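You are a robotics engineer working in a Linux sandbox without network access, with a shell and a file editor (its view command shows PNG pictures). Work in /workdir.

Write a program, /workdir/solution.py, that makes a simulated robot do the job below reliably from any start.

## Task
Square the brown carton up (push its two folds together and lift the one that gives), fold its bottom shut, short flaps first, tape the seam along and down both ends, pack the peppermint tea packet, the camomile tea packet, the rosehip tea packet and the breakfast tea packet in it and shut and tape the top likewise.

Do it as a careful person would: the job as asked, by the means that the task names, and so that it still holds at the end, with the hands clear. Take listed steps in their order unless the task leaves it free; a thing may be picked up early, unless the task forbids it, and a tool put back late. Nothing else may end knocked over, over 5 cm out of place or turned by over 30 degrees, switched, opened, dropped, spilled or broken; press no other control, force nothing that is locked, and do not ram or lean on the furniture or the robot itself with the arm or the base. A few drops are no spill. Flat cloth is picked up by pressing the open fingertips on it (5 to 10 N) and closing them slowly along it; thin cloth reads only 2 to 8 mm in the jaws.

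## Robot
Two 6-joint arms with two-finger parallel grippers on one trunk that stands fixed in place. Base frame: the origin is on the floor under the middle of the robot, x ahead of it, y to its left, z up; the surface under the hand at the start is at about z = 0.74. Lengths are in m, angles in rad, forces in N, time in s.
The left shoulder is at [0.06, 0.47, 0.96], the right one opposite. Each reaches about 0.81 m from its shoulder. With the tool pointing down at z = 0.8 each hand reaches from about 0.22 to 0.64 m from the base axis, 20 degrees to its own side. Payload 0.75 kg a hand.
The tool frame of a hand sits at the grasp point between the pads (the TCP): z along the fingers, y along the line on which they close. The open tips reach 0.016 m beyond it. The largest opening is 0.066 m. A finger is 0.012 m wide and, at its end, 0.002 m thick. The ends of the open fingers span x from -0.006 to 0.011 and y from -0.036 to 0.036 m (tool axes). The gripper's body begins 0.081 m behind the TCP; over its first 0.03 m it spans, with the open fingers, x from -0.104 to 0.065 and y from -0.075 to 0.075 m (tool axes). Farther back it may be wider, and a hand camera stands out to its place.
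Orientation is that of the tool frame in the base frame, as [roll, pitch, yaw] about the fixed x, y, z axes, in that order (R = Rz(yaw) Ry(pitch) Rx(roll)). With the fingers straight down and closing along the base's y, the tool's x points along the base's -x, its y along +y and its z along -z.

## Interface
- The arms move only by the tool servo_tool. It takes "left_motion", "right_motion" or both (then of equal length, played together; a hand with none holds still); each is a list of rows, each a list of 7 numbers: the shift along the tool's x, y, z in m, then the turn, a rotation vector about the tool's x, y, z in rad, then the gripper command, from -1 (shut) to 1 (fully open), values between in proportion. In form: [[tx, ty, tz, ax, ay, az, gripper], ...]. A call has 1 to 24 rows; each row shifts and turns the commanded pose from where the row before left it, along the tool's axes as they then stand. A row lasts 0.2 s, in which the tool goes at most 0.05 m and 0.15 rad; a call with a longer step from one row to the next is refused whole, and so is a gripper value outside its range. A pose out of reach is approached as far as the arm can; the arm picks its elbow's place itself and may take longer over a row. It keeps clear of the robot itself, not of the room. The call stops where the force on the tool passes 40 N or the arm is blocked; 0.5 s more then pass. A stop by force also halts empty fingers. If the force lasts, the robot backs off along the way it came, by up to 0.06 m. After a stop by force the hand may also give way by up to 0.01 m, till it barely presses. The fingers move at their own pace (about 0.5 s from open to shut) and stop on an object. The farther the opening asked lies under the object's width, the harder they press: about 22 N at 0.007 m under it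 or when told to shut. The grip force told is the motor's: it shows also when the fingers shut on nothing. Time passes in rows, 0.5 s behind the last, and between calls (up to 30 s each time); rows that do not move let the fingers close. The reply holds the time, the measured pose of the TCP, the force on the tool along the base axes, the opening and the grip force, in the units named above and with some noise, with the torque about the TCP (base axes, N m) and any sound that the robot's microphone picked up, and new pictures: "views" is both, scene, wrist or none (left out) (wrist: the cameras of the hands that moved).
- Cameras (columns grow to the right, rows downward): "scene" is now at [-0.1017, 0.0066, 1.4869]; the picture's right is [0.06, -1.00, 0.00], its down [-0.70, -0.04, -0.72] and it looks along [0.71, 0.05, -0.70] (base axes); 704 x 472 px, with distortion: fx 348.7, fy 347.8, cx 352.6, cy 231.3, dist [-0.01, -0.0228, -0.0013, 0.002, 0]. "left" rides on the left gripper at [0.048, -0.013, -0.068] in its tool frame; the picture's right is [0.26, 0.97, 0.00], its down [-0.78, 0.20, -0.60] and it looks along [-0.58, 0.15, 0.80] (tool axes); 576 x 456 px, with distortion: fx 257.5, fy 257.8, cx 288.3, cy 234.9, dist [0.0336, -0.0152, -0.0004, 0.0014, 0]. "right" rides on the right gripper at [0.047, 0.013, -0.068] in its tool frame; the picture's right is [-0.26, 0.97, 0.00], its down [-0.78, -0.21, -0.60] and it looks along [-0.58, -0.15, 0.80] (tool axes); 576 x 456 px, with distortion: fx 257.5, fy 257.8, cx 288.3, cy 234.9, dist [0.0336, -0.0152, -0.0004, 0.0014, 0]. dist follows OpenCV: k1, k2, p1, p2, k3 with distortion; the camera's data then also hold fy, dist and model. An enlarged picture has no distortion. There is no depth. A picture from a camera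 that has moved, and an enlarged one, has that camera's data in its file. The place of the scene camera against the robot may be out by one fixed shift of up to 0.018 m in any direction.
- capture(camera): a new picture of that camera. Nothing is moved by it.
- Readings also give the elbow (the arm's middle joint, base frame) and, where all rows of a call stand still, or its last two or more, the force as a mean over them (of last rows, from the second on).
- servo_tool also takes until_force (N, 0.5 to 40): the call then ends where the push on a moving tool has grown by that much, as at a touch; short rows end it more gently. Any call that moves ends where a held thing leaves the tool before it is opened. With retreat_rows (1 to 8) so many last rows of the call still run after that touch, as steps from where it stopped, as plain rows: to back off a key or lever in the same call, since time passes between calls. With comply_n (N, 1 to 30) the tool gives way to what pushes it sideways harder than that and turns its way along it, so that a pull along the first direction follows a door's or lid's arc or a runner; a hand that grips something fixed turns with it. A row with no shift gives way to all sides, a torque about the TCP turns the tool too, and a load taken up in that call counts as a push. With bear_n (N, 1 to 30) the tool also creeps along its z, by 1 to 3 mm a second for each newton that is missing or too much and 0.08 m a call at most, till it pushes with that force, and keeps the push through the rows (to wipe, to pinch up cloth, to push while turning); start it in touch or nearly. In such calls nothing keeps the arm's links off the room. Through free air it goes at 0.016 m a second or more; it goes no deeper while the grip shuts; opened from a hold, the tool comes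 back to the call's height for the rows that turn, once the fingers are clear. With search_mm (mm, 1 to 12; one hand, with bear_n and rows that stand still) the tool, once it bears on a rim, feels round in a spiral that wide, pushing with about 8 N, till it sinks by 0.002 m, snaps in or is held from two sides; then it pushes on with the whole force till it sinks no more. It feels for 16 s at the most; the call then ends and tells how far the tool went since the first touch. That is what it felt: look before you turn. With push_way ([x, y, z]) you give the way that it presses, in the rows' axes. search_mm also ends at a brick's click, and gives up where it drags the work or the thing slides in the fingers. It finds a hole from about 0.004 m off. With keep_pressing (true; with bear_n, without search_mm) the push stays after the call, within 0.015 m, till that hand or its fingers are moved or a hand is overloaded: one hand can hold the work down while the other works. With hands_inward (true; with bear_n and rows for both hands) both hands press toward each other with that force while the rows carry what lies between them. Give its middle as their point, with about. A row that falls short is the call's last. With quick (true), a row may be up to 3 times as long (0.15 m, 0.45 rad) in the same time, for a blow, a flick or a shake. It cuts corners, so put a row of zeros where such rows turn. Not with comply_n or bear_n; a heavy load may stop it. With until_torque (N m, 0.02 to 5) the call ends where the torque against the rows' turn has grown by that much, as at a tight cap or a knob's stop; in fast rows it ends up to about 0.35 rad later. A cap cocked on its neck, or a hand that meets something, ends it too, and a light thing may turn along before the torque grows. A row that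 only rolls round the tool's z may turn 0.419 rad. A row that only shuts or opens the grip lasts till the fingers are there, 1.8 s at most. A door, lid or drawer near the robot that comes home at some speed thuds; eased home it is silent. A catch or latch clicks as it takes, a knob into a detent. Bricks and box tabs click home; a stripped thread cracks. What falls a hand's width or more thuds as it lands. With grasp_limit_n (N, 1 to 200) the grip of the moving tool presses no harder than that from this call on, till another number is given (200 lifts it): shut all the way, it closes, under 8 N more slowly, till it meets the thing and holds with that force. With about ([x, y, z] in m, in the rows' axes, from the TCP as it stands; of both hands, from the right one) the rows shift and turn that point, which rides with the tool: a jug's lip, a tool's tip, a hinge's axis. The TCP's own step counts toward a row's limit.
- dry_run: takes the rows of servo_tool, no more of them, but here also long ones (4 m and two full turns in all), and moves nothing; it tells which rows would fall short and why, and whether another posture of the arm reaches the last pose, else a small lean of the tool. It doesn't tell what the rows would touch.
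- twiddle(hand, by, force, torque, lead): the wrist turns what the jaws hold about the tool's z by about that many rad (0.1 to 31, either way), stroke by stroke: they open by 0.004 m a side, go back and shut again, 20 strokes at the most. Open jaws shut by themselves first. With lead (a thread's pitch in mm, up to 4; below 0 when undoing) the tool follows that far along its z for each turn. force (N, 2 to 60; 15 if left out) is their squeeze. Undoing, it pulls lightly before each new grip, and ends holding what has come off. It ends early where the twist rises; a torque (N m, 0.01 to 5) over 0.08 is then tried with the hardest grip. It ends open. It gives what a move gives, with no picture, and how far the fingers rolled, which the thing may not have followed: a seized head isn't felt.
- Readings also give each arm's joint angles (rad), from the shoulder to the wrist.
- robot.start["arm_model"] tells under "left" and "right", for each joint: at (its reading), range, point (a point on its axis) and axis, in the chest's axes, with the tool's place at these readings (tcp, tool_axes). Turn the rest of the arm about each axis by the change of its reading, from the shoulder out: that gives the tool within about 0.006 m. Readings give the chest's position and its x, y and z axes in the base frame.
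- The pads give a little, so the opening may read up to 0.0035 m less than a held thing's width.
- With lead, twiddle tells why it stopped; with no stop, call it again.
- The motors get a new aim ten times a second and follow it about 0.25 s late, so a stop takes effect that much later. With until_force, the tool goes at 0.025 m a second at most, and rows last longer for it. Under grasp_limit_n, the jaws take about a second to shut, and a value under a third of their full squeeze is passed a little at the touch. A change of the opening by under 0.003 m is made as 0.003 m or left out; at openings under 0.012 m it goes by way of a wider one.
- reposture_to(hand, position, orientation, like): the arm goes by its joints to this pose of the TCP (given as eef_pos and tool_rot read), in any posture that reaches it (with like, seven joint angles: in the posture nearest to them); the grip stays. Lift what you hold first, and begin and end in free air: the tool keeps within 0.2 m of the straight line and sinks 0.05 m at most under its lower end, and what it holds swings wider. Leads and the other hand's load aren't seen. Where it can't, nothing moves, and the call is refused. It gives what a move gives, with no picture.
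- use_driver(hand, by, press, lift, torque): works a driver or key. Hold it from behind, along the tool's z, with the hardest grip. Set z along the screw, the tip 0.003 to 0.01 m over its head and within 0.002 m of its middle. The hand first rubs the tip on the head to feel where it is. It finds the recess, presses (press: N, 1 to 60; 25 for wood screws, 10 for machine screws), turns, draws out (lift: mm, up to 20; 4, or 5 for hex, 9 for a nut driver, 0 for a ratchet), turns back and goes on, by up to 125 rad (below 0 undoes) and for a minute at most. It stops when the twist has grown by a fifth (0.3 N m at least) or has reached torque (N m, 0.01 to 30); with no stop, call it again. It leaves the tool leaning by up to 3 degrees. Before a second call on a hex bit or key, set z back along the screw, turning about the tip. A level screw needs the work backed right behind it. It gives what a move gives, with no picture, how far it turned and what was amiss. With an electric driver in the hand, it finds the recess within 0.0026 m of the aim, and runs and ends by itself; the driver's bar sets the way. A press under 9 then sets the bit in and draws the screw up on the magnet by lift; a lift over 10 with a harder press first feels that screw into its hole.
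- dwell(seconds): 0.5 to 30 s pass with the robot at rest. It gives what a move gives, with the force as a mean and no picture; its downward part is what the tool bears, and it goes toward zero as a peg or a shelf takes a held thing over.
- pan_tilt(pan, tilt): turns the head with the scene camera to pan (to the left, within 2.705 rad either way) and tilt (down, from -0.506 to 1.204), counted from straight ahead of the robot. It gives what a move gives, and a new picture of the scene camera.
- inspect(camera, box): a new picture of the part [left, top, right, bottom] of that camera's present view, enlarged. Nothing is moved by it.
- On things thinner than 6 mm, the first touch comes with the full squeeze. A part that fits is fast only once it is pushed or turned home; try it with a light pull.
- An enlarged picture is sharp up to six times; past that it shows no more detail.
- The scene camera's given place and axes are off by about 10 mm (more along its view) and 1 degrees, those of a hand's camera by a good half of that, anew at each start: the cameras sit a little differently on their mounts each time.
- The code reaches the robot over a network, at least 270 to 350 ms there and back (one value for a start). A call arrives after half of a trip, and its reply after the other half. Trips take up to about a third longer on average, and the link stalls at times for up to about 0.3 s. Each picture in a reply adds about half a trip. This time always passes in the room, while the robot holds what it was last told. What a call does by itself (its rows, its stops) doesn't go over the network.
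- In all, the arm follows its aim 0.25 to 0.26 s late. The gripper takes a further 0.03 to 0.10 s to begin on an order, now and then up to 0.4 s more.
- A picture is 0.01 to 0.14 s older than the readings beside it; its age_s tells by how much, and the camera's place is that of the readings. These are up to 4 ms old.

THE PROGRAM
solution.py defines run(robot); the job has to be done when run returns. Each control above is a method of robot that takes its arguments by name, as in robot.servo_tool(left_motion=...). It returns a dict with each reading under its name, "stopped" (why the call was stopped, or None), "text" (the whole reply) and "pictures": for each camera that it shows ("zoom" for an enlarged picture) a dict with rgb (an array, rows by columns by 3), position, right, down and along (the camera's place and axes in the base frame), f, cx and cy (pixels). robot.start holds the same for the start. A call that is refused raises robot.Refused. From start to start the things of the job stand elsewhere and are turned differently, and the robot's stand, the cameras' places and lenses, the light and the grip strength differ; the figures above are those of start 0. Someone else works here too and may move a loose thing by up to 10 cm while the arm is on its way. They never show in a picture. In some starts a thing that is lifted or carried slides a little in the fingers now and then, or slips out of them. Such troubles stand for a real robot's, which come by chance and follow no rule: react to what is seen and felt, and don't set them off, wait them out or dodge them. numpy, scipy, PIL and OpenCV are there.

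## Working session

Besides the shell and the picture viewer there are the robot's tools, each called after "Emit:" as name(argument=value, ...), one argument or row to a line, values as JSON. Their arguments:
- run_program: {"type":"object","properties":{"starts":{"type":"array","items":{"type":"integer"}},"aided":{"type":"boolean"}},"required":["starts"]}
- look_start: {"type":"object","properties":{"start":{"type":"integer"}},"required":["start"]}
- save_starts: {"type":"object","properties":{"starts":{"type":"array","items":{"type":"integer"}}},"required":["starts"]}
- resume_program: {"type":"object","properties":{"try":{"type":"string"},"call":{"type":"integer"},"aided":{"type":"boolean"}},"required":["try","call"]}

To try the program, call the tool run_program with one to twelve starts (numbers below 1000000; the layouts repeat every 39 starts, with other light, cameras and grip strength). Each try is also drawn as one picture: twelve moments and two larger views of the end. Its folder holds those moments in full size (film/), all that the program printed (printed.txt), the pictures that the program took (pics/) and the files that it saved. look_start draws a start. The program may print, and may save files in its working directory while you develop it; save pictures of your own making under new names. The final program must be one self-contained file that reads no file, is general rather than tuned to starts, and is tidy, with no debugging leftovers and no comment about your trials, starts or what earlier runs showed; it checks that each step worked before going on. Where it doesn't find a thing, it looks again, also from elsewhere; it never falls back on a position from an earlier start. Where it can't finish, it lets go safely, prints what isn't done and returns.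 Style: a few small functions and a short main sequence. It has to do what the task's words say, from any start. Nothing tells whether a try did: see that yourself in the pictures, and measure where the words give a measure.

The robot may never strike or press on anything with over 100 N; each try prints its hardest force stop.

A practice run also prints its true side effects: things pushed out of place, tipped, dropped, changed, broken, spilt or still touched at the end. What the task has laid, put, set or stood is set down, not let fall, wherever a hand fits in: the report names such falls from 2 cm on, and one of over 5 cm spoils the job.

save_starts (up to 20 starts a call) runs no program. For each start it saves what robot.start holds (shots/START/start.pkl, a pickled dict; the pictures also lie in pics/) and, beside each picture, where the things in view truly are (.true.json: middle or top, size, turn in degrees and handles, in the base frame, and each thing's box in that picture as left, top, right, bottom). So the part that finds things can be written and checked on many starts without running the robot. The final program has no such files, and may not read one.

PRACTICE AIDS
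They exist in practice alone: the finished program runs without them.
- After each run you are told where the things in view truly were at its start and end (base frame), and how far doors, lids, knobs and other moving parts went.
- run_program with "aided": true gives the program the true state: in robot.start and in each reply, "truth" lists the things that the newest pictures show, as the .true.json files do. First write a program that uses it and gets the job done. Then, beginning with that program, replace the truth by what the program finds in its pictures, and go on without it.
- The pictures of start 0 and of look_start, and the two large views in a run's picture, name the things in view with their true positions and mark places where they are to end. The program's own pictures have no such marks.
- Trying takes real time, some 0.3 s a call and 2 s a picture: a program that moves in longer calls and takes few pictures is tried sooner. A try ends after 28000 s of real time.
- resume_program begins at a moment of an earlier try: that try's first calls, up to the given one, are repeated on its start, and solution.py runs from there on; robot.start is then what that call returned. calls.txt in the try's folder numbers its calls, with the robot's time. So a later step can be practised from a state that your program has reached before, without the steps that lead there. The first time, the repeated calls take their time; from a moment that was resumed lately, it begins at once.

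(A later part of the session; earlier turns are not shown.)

```bash
cd /workdir && cat src/c_vision.py src/d_things.py
```

```text
# ---------------------------------------------------------------- cameras

HEAD = dict(pan=-0.12, tilt=0.85)
OVERLOOK = np.array([0.7, -0.2, 1.2, 0.0, 1.2, 0.0])
CELL = 0.00125
GRID = np.stack(np.broadcast_arrays(np.arange(0.15, 0.9, CELL), np.arange(-0.9, 0.6, CELL)[:, None], TABLE), -1)
COLOURS = {  # hue, its tolerance, least and greatest saturation
    "card": (31, 8, 0.22, 0.6), "tape": (29, 9, 0.58, 1), "red": (3, 11, 0.2, 1), "any": (0, 181, 0.27, 1),
    "yellow": (51, 11, 0.3, 1), "green": (130, 30, 0.11, 1), "blue": (217, 14, 0.2, 1)}

# A thing as found: the variant and figures of its shape, its middle, points in its colour, and bare points around it.
Sighting = namedtuple("Sighting", "variant figures middle marks margin")


def given_place(picture):
    return pose(picture["position"], Rotation.from_matrix(np.c_[picture["right"], picture["down"], picture["along"]]).as_matrix())


def hits(camera, rays, height=TABLE):
    """Where rays, given in a camera's axes, meet a level plane."""
    rays = rays @ camera[:3, :3].T
    return camera[:3, 3] + rays * (height - camera[2, 3]) / rays[..., 2:]


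def grown(mask, pixels):
    return cv2.dilate(mask.astype(np.uint8), np.ones((2 * pixels + 1, 2 * pixels + 1))) > 0


class View:
    """A picture with its camera's true place, its colours balanced on the table's grey."""

    def __init__(self, picture, place, grey):
        self.place, self.rgb = place, (picture["rgb"] / grey).astype(np.float32)
        self.lens = np.array([[picture["f"], 0, picture["cx"]], [0, picture.get("fy", picture["f"]), picture["cy"]], [0, 0, 1]])
        self.distortion = np.array(picture.get("dist", np.zeros(5)), float)
        self.hue, self.saturation, self.value = cv2.split(cv2.cvtColor(cv2.GaussianBlur(self.rgb, (0, 0), 0.7), cv2.COLOR_RGB2HSV))
        self.plain = (self.saturation < 0.2) & (self.value > 0.55)

    def pixels(self, points):
        x, y, z = np.moveaxis(apply(inv(self.place), points), -1, 0)
        x, y = x / np.maximum(z, 0.004), y / np.maximum(z, 0.004)
        (k1, k2, p1, p2, _), r2 = self.distortion, np.minimum(x * x + y * y, 2.5)
        swell = 1 + k1 * r2 + k2 * r2 * r2 + 2 * (p1 * y + p2 * x)
        return np.stack([x * swell + p2 * r2, y * swell + p1 * r2], -1) * self.lens.diagonal()[:2] + self.lens[:2, 2]

    def from_above(self, image):
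        return cv2.remap(image.astype(np.float32), self.pixels(GRID).astype(np.float32), None, cv2.INTER_LINEAR)

    def coloured(self, *colours):
        return np.any([(np.abs((self.hue - hue + 180) % 360 - 180) < tolerance) & (self.saturation > least) & (self.saturation <= most)
                       for hue, tolerance, least, most in map(COLOURS.get, colours)], axis=0) & (self.value > 0.2)

    def rays(self, pixels):
        rays = cv2.undistortPoints(np.array(pixels, float).reshape(-1, 1, 2), self.lens, self.distortion)[:, 0]
        return np.c_[rays, np.ones(len(rays))]

    def share(self, mask, points):
        """The share of the points that fall on a mask."""
        return cv2.remap(mask.astype(np.float32), self.pixels(points)[None].astype(np.float32), None, cv2.INTER_NEAREST).mean()

    def taken_from(self, other, mask):
        """A mask of another picture as it lies in this one, for things about a metre off."""
        points = apply(self.place, self.rays(np.indices(self.plain.shape[::-1]).T)).reshape(*self.plain.shape, 3)
        return cv2.remap(mask.astype(np.uint8), other.pixels(points).astype(np.float32), None, cv2.INTER_NEAREST)

    def patch(self, colour, height, allowed, least):
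        """The place and filled outline of the largest patch of a colour, of at least that area, at an allowed place."""
        mask = cv2.morphologyEx(self.coloured(colour).astype(np.uint8), cv2.MORPH_CLOSE, np.ones((3, 3)))
        outlines, _ = cv2.findContours(cv2.medianBlur(mask, 3), cv2.RETR_EXTERNAL, cv2.CHAIN_APPROX_NONE)
        for outline in sorted(outlines, key=cv2.contourArea, reverse=True)[:20]:
            filled = cv2.drawContours(0 * mask, [outline], 0, 1, cv2.FILLED)
            place, hull = hits(self.place, self.rays(cv2.findNonZero(filled).mean(0))[0], height), cv2.convexHull(outline)
            depth = apply(inv(self.place), place)[2]
            if depth > 0 and allowed(place) and cv2.contourArea(hull) * (depth / self.lens[0, 0]) ** 2 > least:
                return place, cv2.fillConvexPoly(filled, hull, 1) > 0
        raise Trouble(f"nothing {colour} is in sight")

    def outline(self, solids):
        mask = np.zeros(self.plain.shape, np.uint8)
        for points in solids:
            cv2.fillConvexPoly(mask, cv2.convexHull((self.pixels(points) * 16).astype(np.int32)), 1, shift=4)
        return mask

    def fit(self, mask, shape, guesses, steps, variants=(None,)):
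        """The variant and the figures with which a shape covers most of the mask and least of the bare background."""
        votes = cv2.GaussianBlur(np.where(mask, mask, -0.05 - 0.95 * self.plain).astype(np.float32), (0, 0), 1.5)

        def cost(figures, variant):
            outline = self.outline(shape(variant, *figures))
            return -cv2.mean(votes, outline)[0] * cv2.countNonZero(outline)

        def improved(figures, variant, size):
            simplex = figures + size * np.vstack([np.zeros(len(steps)), np.diag(steps)])
            return minimize(cost, figures, (variant,), "Nelder-Mead", bounds=(figures + abs(size) * np.outer((-4, 4), steps)).T,
                            options=dict(initial_simplex=simplex, maxfev=25 * len(steps))).x

        def best(guesses, count):
            return sorted(product(guesses, variants), key=lambda start: cost(*start))[:count]

        starts = sorted((best([guess], 1)[0] for guess in guesses), key=lambda start: cost(*start))[:12]
        for size, kept in ((1, 5), (-0.5, 3), (0.2, 1)):
            starts = best([improved(*start, size) for start in starts], kept)
        return starts[0][::-1]

    def sight(self, mask, shape, *search):
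        """Fit a shape, and see that it agrees with the picture and lies within it."""
        variant, figures = self.fit(mask, shape, *search)
        solids, mask = shape(variant, *figures), mask > 0
        inside, middle = self.outline(solids) > 0, np.vstack(solids).min(0) / 2 + np.vstack(solids).max(0) / 2
        marks, margin = inside & ~grown(~mask | self.plain, 1), grown(inside, 20) & ~grown(inside | self.coloured("any"), 3)
        require(marks.any() and margin.any() and inside.sum() == inside[1:-1, 1:-1].sum() and mask[inside].mean() > 0.45
                and (self.plain & ~mask)[inside].mean() < 0.13 and mask[grown(inside, 8) & ~grown(inside, 3)].mean() < 0.33,
                "a thing does not show in its shape")
        return Sighting(variant, figures, middle, *(self.points(region, middle) for region in (marks, margin)))

    def points(self, region, place):
        """Points that show in a region of the picture, as far away as a place."""
        pixels = np.argwhere(region)[::1 + region.sum() // 2000, ::-1]
        return apply(self.place, self.rays(pixels) * apply(inv(self.place), place)[2])


class Eyes:
    """The three cameras."""

    def __init__(self, rig):
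        self.rig, self.scene, self.table = rig, rig.reply["pictures"]["scene"], None
        self.greys = {name: np.full(3, 128.0) for name in ("scene", "left", "right")}
        self.mounts = [inv(arm.nominal(rig.readings(arm))) @ given_place(rig.reply["pictures"][arm.name]) for arm in rig.arms]
        self.assume(np.zeros(42))

    def assume(self, errors):
        """Take on errors: of the scene camera's place and, for each arm, of its joints, camera and shoulder."""
        self.correction = from_six(errors[:6])
        for arm, mount, (offsets, camera, shoulder) in zip(self.rig.arms, self.mounts, errors[6:].reshape(2, 3, 6)):
            arm.joints, arm.offsets = arm.joints - arm.offsets + offsets, offsets.copy()
            arm.mount, arm.base = mount @ from_six(camera), arm.shoulder @ from_six(shoulder)

    def of_scene(self, picture):
        return View(picture, given_place(picture) @ self.correction, self.greys["scene"])

    def of_hand(self, arm, picture, readings):
        return View(picture, arm.tool(readings + arm.offsets) @ arm.mount, self.greys[arm.name])

    def turn_head(self, pan=0.0):
        self.scene = self.rig.call("pan_tilt", pan=HEAD["pan"] + pan, tilt=HEAD["tilt"])["pictures"]["scene"]
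        return self.of_scene(self.scene)

    def zoom(self, place, half):
        """An enlarged picture of the scene, reaching that far to either side of a place."""
        whole, size = self.of_scene(self.scene), np.array(self.scene["rgb"].shape[1::-1])
        reach = size * min(0.5, half * self.scene["f"] / apply(inv(whole.place), place)[2] / size[0])
        middle = np.clip(whole.pixels(place), reach, size - reach)
        box = [int(edge) for edge in (*(middle - reach), *(middle + reach))]
        return self.of_scene(self.rig.call("inspect", camera="scene", box=box)["pictures"]["zoom"])

    def hand(self, arm):
        picture = self.rig.call("capture", camera=arm.name)["pictures"][arm.name]
        return self.of_hand(arm, picture, self.rig.readings(arm))

    def wide_views(self):
        """Views of the whole table: by the head from three directions, then by each resting hand."""
        yield self.turn_head()
        views = [self.turn_head(pan) for pan in (0.45, -0.45, 0)]
        yield from views[:2]
        for arm in self.rig.arms:
            if np.allclose(arm.joints, REST):
                self.rig.sweep({arm: OVERLOOK})
                view = self.hand(arm)
                self.rig.rest(arm)
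                yield view


# ---------------------------------------------------------------- calibration on the table's speckles

LOOKOUTS = np.array([[-0.1, 0.4, 2.3, 1.6, 1.6, -1.7], [0.8, 0.5, 1.0, -0.4, 1.6, -2.2], [-0.1, -0.1, 2.3, 0.2, 0.6, -1.0],
                     [1.1, -0.1, 2.4, -0.8, 0.6, -0.9], [0.8, 0.1, 2.1, 0.6, 0.5, 0.8], [0.1, 0.7, 1.4, 1.3, 1.7, 1.9],
                     [0.1, -0.5, 2.1, 0.4, 1.1, 2.3], [0.9, 0.3, 2.0, -0.8, 1.2, 1.5]])


def speckles(view):
    """The table's fine pattern as seen from above, and where it shows."""
    rays, rgb = apply(inv(view.place), GRID), view.from_above(view.rgb)
    light, smooth = np.log(rgb.mean(2) + 0.04), cv2.blur(rgb, (5, 5))
    pattern = cv2.GaussianBlur(light, (0, 0), 1) - cv2.GaussianBlur(light, (0, 0), 4)
    unfit = ((np.abs(pattern) > 0.09) | (light < -0.65) | (smooth.min(2) < 0.7 * smooth.max(2))
             | (rays[..., 2] < 0.55 * np.linalg.norm(rays, axis=2)) | (rays[..., 2] > 0.002 * view.lens[0, 0]))
    shown = 1 - grown(unfit, 5).astype(np.float32)
    pattern *= shown
    return pattern / np.sqrt(np.abs(cv2.blur(pattern ** 2, (41, 41))) / (cv2.blur(shown, (41, 41)) + 1e-3) + 1e-7), shown


def table_grey(views):
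    central = (np.abs(GRID - (0.47, -0.15, TABLE)) < (0.12, 0.45, 1)).all(2)
    colours = np.vstack([view.from_above(view.rgb)[central][::7] for view in views])
    colours = colours[colours.min(1) > np.maximum(0.7 * colours.max(1), 0.35)]
    require(len(colours), "a camera does not show the table")
    return np.median(colours, axis=0)


def match_speckles(view, chart, reach, size=28):
    """Pairs of table places: where this view shows a patch of speckles, and where the chart does."""
    (pattern, shown), pairs = speckles(view), []
    for i, j in product(range(reach, len(chart) - size - reach, 18), range(reach, len(chart.T) - size - reach, 18)):
        if shown[i:i + size, j:j + size].mean() < 0.8:
            continue
        likeness = cv2.matchTemplate(chart[i - reach:i + size + reach, j - reach:j + size + reach], pattern[i:i + size, j:j + size], cv2.TM_CCORR)
        _, peak, _, (x, y) = cv2.minMaxLoc(likeness)
        if peak > 0.3 * size ** 2 and 0 < min(x, y) and max(x, y) < 2 * reach:
            fine = [(a - c) / (2 * (a + c - 2 * b)) for a, b, c in (likeness[y, x - 1:x + 2], likeness[y - 1:y + 2, x])]
            here = GRID[i:i + size, j:j + size].mean((0, 1))
            pairs.append([here, here + CELL * np.array([x + fine[0] - reach, y + fine[1] - reach, 0])])
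    if len(pairs) < 8:
        return []
    _, agree = cv2.estimateAffinePartial2D(*(np.array(pairs)[:, k, :2] * 1000 for k in (0, 1)), ransacReprojThreshold=5)
    return np.array(pairs)[agree.ravel() > 0]


def adjust(eyes, sightings, errors):
    """Find the errors of the cameras' and shoulders' places and of the joint readings under which all pictures agree."""
    spread = np.r_[np.repeat([0.012, 0.02], 3), np.tile(np.r_[0.03, 0.01, 0.01, np.repeat([0.06, 0.005, 0.01, 0.005, 0.008], 3)], 2)]

    def misses(errors):
        eyes.assume(errors)
        scene = given_place(eyes.scene) @ eyes.correction
        return [(hits(arm.tool(readings + arm.offsets) @ arm.mount, hand_rays) - hits(scene, scene_rays))[:, :2]
                for arm, readings, hand_rays, scene_rays in sightings]

    def residuals(errors):
        return np.r_[np.arcsinh(np.concatenate(misses(errors)).ravel() / 0.002) * 0.6, errors / spread]

    errors = least_squares(residuals, errors, x_scale=spread, max_nfev=25).x
    return errors, [np.median(np.linalg.norm(miss, axis=1)) for miss in misses(errors)]


def calibrate(rig, eyes):
    """Let the hands' cameras find, from many postures, the speckles that the scene camera sees; these outline the table."""
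    rig.reset(*rig.arms)
    eyes.greys["scene"] *= table_grey([eyes.turn_head()])
    zooms = [eyes.zoom(np.array([x, y, TABLE]), 0.27) for x in (0.35, 0.62) for y in (0.28, -0.1, -0.5)]
    shots, errors = [], np.zeros(42)
    for joints in LOOKOUTS:
        rig.sweep({arm: joints + arm.offsets for arm in rig.arms}, views="wrist")
        shots += [(arm, rig.reply["pictures"][arm.name], rig.readings(arm)) for arm in rig.arms]
    for arm in rig.arms:
        eyes.greys[arm.name] *= table_grey([eyes.of_hand(*shot) for shot in shots if shot[0] is arm])
    for reach in (72, 16, 5):
        patterns, shown = zip(*map(speckles, zooms))
        chart, sightings = sum(patterns) / np.maximum(sum(shown), 1), []
        for arm, picture, readings in shots:
            view = eyes.of_hand(arm, picture, readings)
            pairs = match_speckles(view, chart, reach)
            if len(pairs) >= 8:
                pairs = pairs[::1 + len(pairs) // 60]
                sightings.append((arm, readings, apply(inv(view.place), pairs[:, 0]), apply(inv(zooms[0].place), pairs[:, 1])))
        require(len(sightings) >= 4, "the cameras do not make out the table")
        errors, misses = adjust(eyes, sightings, errors)
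        for view in zooms:
            view.place = given_place(eyes.scene) @ eyes.correction
    require(np.sum(np.less(misses, 0.003)) >= 10, "the cameras and the arms do not agree")
    matched = np.vstack([hits(zooms[0].place, rays)[:, :2] for *_, rays in sightings]).astype(np.float32)
    eyes.table = cv2.convexHull(matched[(np.linalg.norm(matched - matched[:, None], axis=2) < 0.04).sum(1) > 4])
    rig.rest()


# ---------------------------------------------------------------- the things and their shapes

LENGTH, WIDTH, FLAP = 0.1115, 0.076, 0.076    # half the carton's length and width; the depth of a flap
ON_FLAPS, UPRIGHT = 0.908, 0.836              # height of the upper hinges, standing on open flaps or on the bottom
OPENINGS = 2, 14, 26, 38, 50, 62, 72, 82
FLAP_STATES = (0, 0, 0, 0), (40, 0, 40, 0), (88, 20, 88, 0), (88, 45, 88, 0), (88, 45, 88, 45), (90, 90, 90, 90)
PACKETS = {"peppermint tea": "green", "camomile tea": "yellow", "rosehip tea": "red", "breakfast tea": "blue"}
PACKET = np.array([0.042, 0.024, 0.019])      # half sizes
GUN_LEVEL, PINCH = TABLE + 0.029, np.array([-0.045, -0.0165, -0.01])
ROLL, ROLLER, HANDLE = shift(0.0375, 0.0075), shift(0.1415, -0.0505), shift(-0.0885, -0.0165)
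LEAD = ROLLER @ turn(Z, -30) @ shift(-0.02)     # the tape between the roll and the roller


def standing(x, y, yaw, z=TABLE):
    return shift(x, y, z) @ turn(Z, yaw)


def block(T, half):
    return apply(T, np.array(list(product((-1, 1), repeat=3))) * half)


def carton_shape(B, depth, shear=0, flaps=(0, 0, 0, 0)):
    """The walls and the upper flaps. B lies level with the upper hinges, its x along the seam."""
    across = WIDTH * heading(90 - shear)
    rim = np.array([a * LENGTH * X + b * across for a, b in ((1, -1), (1, 1), (-1, 1), (-1, -1))]) * [1.01, 1.015, 1]
    solids = [np.r_[rim, rim - depth * Z]]
    for k, angle in enumerate(flaps):
        ends = rim[[k, k - 3]] + 0.004 * (k % 2) * Z
        solids.append(np.r_[ends, ends - FLAP * lean(heading(90 * k), angle)])
    return [apply(B, points) for points in solids]


def lying(flat, angle):
    """The frame B, bottom flaps foremost, of a carton that lies on its front wall and is opened by an angle."""
    return flat @ shift(0, -0.044, 0.002) @ turn(X, 90) @ pose(WIDTH * heading(angle))


def gun_shape(G):
    roll = [0.055 * heading(angle) + z * Z for angle in range(0, 360, 15) for z in (-0.026, 0.026)]
    return [apply(G @ ROLL, roll), block(G @ HANDLE, (0.065, 0.011, 0.017))]


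def gap(points, T, half):
    """The distance from a block to the nearest of the points."""
    return np.linalg.norm(np.maximum(np.abs(apply(inv(T), points)) - half, 0), axis=1).min()


def shows_tape(view, B, places, contrast):
    """Whether the carton's colour at each of these places differs from that to either side, or is lost in glare."""
    pixels = view.pixels(apply(B, np.array(places)[:, None] + np.outer((-0.01, 0.01, -0.046, 0.046), Y)))
    colours = cv2.remap(cv2.blur(view.rgb, (7, 7)), pixels.astype(np.float32), None, cv2.INTER_LINEAR) + 0.02
    strip, sides = colours[:, :2].mean(1), colours[:, 2:].mean(1)
    return np.all((np.linalg.norm(np.log(strip / sides), axis=1) > contrast) | (strip[:, 0] > view.rgb[..., 0].max()))


def packed_along(view, B, *names):
    """The places along the open carton where these packets show in it."""
    mask = view.coloured(*map(PACKETS.get, names))
    line = np.array([(0, y, TABLE + 0.044 - UPRIGHT) for y in np.linspace(-0.06, 0.02, 20)])
    return [x for x in np.arange(-0.1, 0.1, 0.002) if view.share(mask, apply(B, line + x * X)) > 0.25]


class Bench(Eyes):
    """Finds the things on the table, and keeps the places where they are worked on."""

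    def __init__(self, rig):
        super().__init__(rig)
        self.seen, self.doubted, self.obstacles, self.packed = {}, np.zeros(3), [], []
        self.flat_place = self.station = self.packing_place = self.gun_home = self.gun_place = self.depth = self.backdrop = None

    def on_table(self, place):
        """How far a place lies within the table's edges."""
        return 0.025 + cv2.pointPolygonTest(self.table, (float(place[0]), float(place[1])), True)

    def seek(self, name, sight, half):
        """Find a thing in a close view of its last place or, failing that, of where a wide view shows it."""
        def attempt(view):
            try:
                return sight(view)
            except Trouble:
                return None

        for view in chain([None], self.wide_views()):
            rough = attempt(view) if view else self.seen.get(name)
            found = rough and (attempt(self.zoom(rough.middle, half)) or (view and rough))
            if found:
                self.seen[name] = found
                return found.variant, found.figures
        raise Trouble(f"the {name} is nowhere to be seen")

    def expect(self, name, T):
        self.seen[name] = self.seen[name]._replace(middle=T[:3, 3])

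    def confirm(self, name):
        """See that a thing has not been moved since it was found. A doubt that a fresh look has dispelled is not raised again."""
        _, _, middle, marks, margin = self.seen[name]
        view = self.zoom(middle, 0.04 + np.ptp(marks, axis=0).max())
        colour, bared = view.coloured("any") & (view.value > 0.35), view.share(view.plain, marks)
        moved = bared > 0.06 and (view.share(colour, margin) > 0.06 or bared > 2 * view.share(colour, marks))
        if moved and np.linalg.norm(middle - self.doubted) > 0.003:
            self.doubted = middle
            raise Trouble(f"the {name} has been moved")

    def card_patch(self, view, height):
        return view.patch("card", height, lambda place: self.on_table(place) > -0.02, 0.02)

    def note_backdrop(self):
        """Remember what is brown besides the flat carton, such as the drawings on the leaflet."""
        view = self.turn_head()
        self.backdrop = view, grown(view.coloured("card", "tape") & ~grown(self.card_patch(view, TABLE)[1], 4), 1)

    def lying_carton(self, skew=24, openings=OPENINGS):
        """The pose of the carton's front wall on the table, and the angle by which the carton is opened."""
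        def sight(view):
            def front_wall(angle, x, y, yaw):
                middle = WIDTH * heading(angle)
                return standing(*hits(view.place, apply(inv(view.place), (x, y, TABLE)), TABLE + middle[1])[:2], yaw) @ shift(-middle[0])

            def shape(angle, *figures):
                return carton_shape(lying(front_wall(angle, *figures), angle), ON_FLAPS - TABLE, 90 - angle)

            place, _ = self.card_patch(view, TABLE)
            guesses = [(*place[:2], yaw - 90) for yaw in range(-skew, skew + 1, 8)]
            found = view.sight(view.coloured("card"), shape, guesses, (0.012, 0.012, 5), openings)
            flat = front_wall(found.variant, *found.figures)
            dark = view.value < 0.8 * cv2.medianBlur(np.clip(view.value * 128, 0, 255).astype(np.uint8), 21) / 128
            slots = [view.share(dark, apply(flat, list(product(u + np.arange(-6, 7) * 0.001, np.linspace(-0.1, 0.1, 40), [0.009]))))
                     for u in (2 * WIDTH - LENGTH, LENGTH)]
            return found._replace(figures=flat @ standing(2 * WIDTH, 0, 180, 0) if found.variant == 2 and slots[1] > slots[0] else flat)

        return self.seek("carton", sight, 0.33)[::-1]

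    def carton(self, height):
        """The frame B of the standing carton, and the angles of its upper flaps as far as its outline tells."""
        def shape(flaps, x, y, yaw, shear):
            return carton_shape(standing(x, y, yaw, height), height - TABLE, shear * (height == ON_FLAPS and not flaps[1]), flaps)

        def sight(view):
            place, _ = self.card_patch(view, height - 0.04)
            guesses = [(*place[:2], yaw, 0) for yaw in range(-105, 75, 15)]
            mask = view.coloured("card", "tape") * (1 - 0.99 * view.taken_from(*self.backdrop))
            return view.sight(mask, shape, guesses, (0.015, 0.015, 8, 4), FLAP_STATES)

        flaps, (x, y, yaw, _) = self.seek("carton", sight, 0.32)
        return standing(x, y, yaw, height), flaps

    def packet(self, name):
        def shape(_, x, y, yaw):
            return [block(standing(x, y, yaw, TABLE + PACKET[2] + 0.004), PACKET - 0.004 * Z)]

        def sight(view):
            place, mask = view.patch(PACKETS[name], TABLE + 0.03, lambda place: place[1] > -0.24 and self.on_table(place) > -0.07, 0.0006)
            glare = view.plain & grown(view.value > 1.22, 1)
            return view.sight(np.maximum(mask, 0.3 * glare), shape, [(*place[:2], yaw) for yaw in range(0, 180, 15)], (0.008, 0.008, 10))

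        self.seek(name, sight, 0.12)
        return self.last_packet(name)

    def last_packet(self, name):
        return standing(*self.seen[name].figures, TABLE + PACKET[2])

    def gun(self):
        def shape(_, x, y, yaw):
            return gun_shape(standing(x, y, yaw, GUN_LEVEL))

        def sight(view):
            place, _ = view.patch("red", TABLE + 0.05, lambda place: place[1] < -0.24 and self.on_table(place) > -0.1, 0.001)
            guesses = [(*(standing(*place[:2], yaw) @ inv(part))[:2, 3], yaw) for yaw in range(-180, 180, 12) for part in (ROLL, HANDLE)]
            return view.sight(view.coloured("red", "tape"), shape, guesses, (0.008, 0.008, 6))

        return standing(*self.seek("tape gun", sight, 0.24)[1], GUN_LEVEL)

    def held_gun(self, expected):
        """The pose of the gun, held with its nose down, after it has settled between the fingers."""
        def slipped(along, across, droop):
            return expected @ shift(along, 0, across) @ turned_about(ROLL[:3, 3], Y, droop)

        def shape(_, *figures):
            return gun_shape(slipped(*figures)) + [block(slipped(*figures) @ LEAD, (0.03, 0.008, 0.024))]

        view = self.zoom(expected[:3, 3], 0.27)
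        return slipped(*view.sight(view.coloured("red", "tape"), shape, [(0, 0, 0)], (0.006, 0.006, 4)).figures)
```

```bash
cd /workdir && cat tools/lat.py && python3 tools/lat.py 072 074 | tail -60
```

```text
import glob,re,sys,numpy as np
R=[]
for f in sorted(g for p in sys.argv[1:] for g in glob.glob(f'/workdir/runs/{p}*/log.txt')):
    cur=None
    for l in open(f):
        if m:=re.search(r'see carton +(-?\d+),(-?\d+),(-?\d+) .* box (-?\d+),(-?\d+),(\d+),(-?[\d.]+)',l):
            x,y,w,X,Y,Z,W=map(float,m.groups()); W=(W+90)%180-90; n=np.array([-np.sin(np.radians(W)),np.cos(np.radians(W))]); be=(np.array([x-X,y-Y])@n+76,w-W,Z>830)
        if m:=re.search(r'held gun (-?\d+),-?\d+,(-?\d+) \[ *\S+ +(\S+)',l): cur=dict(f=f[14:-8],a=int(m[1]),c=int(m[2]),d=float(m[3]),y=[],r=[],be=be); R.append(cur)
        if cur and (m:=re.match(r'ROLLED \(.*?\) \((-?\d+),(-?\d+),(-?\d+) t\S+ w(\S+)\)(R*)',l)): cur['y'].append(int(m[2])); cur['r'].append(len(m[5]))
        if cur and 'TAPE near' in l and 'ok' not in cur: cur['ok']='True' in l
R=[r for r in R if len(r['y'])>3]
for r in sorted(R,key=lambda r:r['d']): print(r['f'].replace('start',''),'BT'[not r['be'][2]],f"box{r['be'][0]:.0f},{r['be'][1]:.0f}",r['a'],r['c'],r['d'],*r['y'][:-1],'R'*r['r'][-2],'' if r.get('ok') else 'BAD')
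A=np.array([[1,r['d'],r['be'][2]] for r in R])
for k in range(4):
    y=np.array([r['y'][k] for r in R]); c=np.linalg.lstsq(A,y,rcond=None)[0]; print(k,c.round(2),(y-A@c).std().round(1))
072_12 T box-3,0 -7 10 -10.6 7 8 15 15 12 R 
072_12 B box-2,0 -8 8 -10.1 3 3 12 11 R 
074_113 T box4,1 -11 10 -10.1 14 13 18 15 13 11 R 
072_14 B box2,1 -7 8 -9.8 3 2 4 7 R 
074_115 B box-4,1 -8 8 -9.4 6 2 3 6 R 
072_27 B box-3,0 -7 9 -8.7 4 2 9 6 R 
072_33 B box4,1 -6 8 -8.7 7 7 11 12 R 
074_108 B box-2,0 -6 9 -8.7 10 7 14 13 R 
072_27 T box-3,1 -7 9 -8.4 7 5 12 12 R 
074_114 T box-8,0 -5 10 -8.3 7 9 12 10 R 
072_1 T box-3,1 0 11 -8.2 10 8 14 11 10 9 R 
074_108 T box-4,0 -6 8 -8.0 7 5 11 10 R 
074_112 B box-2,2 -6 7 -7.7 4 -2 4 2 R 
074_112 T box-2,1 -3 5 -7.6 2 -1 6 4 R 
072_1 B box-1,2 -4 6 -7.5 7 1 4 5 R 
074_15 T box-2,0 -7 5 -7.5 8 6 15 12 R 
074_15 B box-2,1 -7 6 -7.4 7 7 11 12 R 
072_15 B box-2,0 -7 5 -7.1 10 9 15 14 15 13  
074_113 B box5,1 -8 7 -6.8 3 1 6 5 R 
072_14 T box1,2 -2 7 -6.6 0 -1 7 5 R 
072_20 B box3,2 -7 8 -6.6 6 5 10 12 R 
072_15 T box-3,0 -6 5 -6.3 11 11 17 11 11 R 
074_114 B box-6,1 -4 7 -5.5 7 7 16 15 15 12  
074_113 B box5,1 -8 7 -5.3 5 5 16 17 18 14  BAD
072_20 T box1,1 -4 6 -4.9 5 5 13 14 R 
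072_26 B box4,1 -3 4 -1.2 -1 0 3 -1 -2 -10  
072_25 T box2,2 -2 5 -1.1 1 -3 4 4 4 3 R 
072_25 B box2,2 -4 5 -1.0 3 -2 2 2 -1 1  
074_118 T box-1,1 -3 4 -1.0 -1 -6 3 0 2 -1 R 
074_117 T box3,1 -2 5 -0.9 -5 -7 3 -2 -4 -6 R 
074_116 T box-2,0 -3 4 -0.8 -4 -5 3 1 3 3 R 
074_117 B box3,1 -3 4 -0.8 -2 -3 4 -5 -9 -10  
072_26 T box3,1 -2 3 -0.7 -4 -5 0 -1 -3 -4  BAD
074_118 B box-1,2 -5 4 -0.7 0 -3 5 2 R 
072_30 B box-2,0 -4 4 -0.6 -4 -3 3 0 -1 -5 R 
072_30 T box-3,0 -2 4 -0.6 -5 -8 1 -7 -8 -10  
074_116 B box-3,2 -3 2 -0.4 3 0 4 -1 R 
074_30 T box-3,0 -5 4 -0.4 -2 -6 1 0 0 -2  
074_102 B box-3,1 -2 3 -0.3 4 1 7 6 R 
074_30 B box-2,1 -4 4 -0.3 2 -1 4 0 -1 -5 R 
074_101 T box-1,1 -4 2 -0.1 -3 -4 3 1 R 
074_101 B box-1,2 -2 1 -0.0 3 1 1 0 R 
074_102 T box-3,0 -2 2 0.1 -2 -3 3 1 R 
072_35 B box1,2 -3 3 0.3 5 -2 2 -1 R 
072_38 B box-3,1 3 0 0.4 2 -1 2 2 R 
072_33 T box2,1 -3 -1 1.0 -5 -7 0 -3 -2 -3 R 
072_26 T box2,1 -4 -2 1.5 -3 -7 1 0 -2 1 R 
072_35 T box0,2 -1 0 1.5 0 -3 0 1 R 
0 [-1.36 -0.87  1.29] 3.1
1 [-3.7  -1.01  0.81] 3.4
2 [ 3.17 -1.01 -0.9 ] 3.6
3 [ 0.31 -1.22 -0.2 ] 3.9
```

```bash
cd /workdir && cat tools/ed.py tools/m.sh tools/dev.sh; wc -l dev/over.py
```

```text
def sub(p,a,b,n=1):
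    p={'a':'src/a_base.py','b':'src/b_rig.py','c':'src/c_vision.py','d':'src/d_things.py','e':'src/e_steps.py'}.get(p,p)
    s=open(p).read(); assert s.count(a)>=1,(p,a); assert n!=1 or s.count(a)==1,('many',p,a); open(p,'w').write(s.replace(a,b))
def cut(p,a,z,b):
    """replace from a up to (not including) z"""
    p={'a':'src/a_base.py','b':'src/b_rig.py','c':'src/c_vision.py','d':'src/d_things.py','e':'src/e_steps.py'}.get(p,p)
    s=open(p).read(); i=s.index(a); j=s.index(z,i+1) if z else len(s); open(p,'w').write(s[:i]+b+s[j:])
#!/bin/bash
# only layouts with findings, at most ~2500 chars; full output in /tmp/mock.txt
cd /workdir; python3 tools/mock2.py "$@" > /tmp/mock.txt 2>&1
python3 - <<'P'
import re
t=open('/tmp/mock.txt').read(); out=''
for b in re.split(r'\n(?=\d+ t=)',t):
    l=b.strip().split('\n')
    l=[re.sub(r'noarc\w+ ?|x[lr][a-z]{4} ?','',x) for x in l]
    if len(l)>1: out+=l[0].split()[0]+': '+' '.join(x.strip() for x in l[1:]).replace("the work is out of an arm's reach",'reach')[:150]+'\n'
print(out[:2500])
P
#!/bin/bash
# dev.sh [UPTO] [MAXBAD] [try call]
cd /workdir; cat src/*.py dev/over.py $X > solution.py
r=None; [ -n "$3" ] && r="('$3',$4)"
echo "UPTO,MAXBAD,RESUME=${1:-0},${2:-0},$r" >> solution.py; echo "FINE=[$FINE]" >> solution.py; python3 -m py_compile solution.py && echo built
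146 dev/over.py
```

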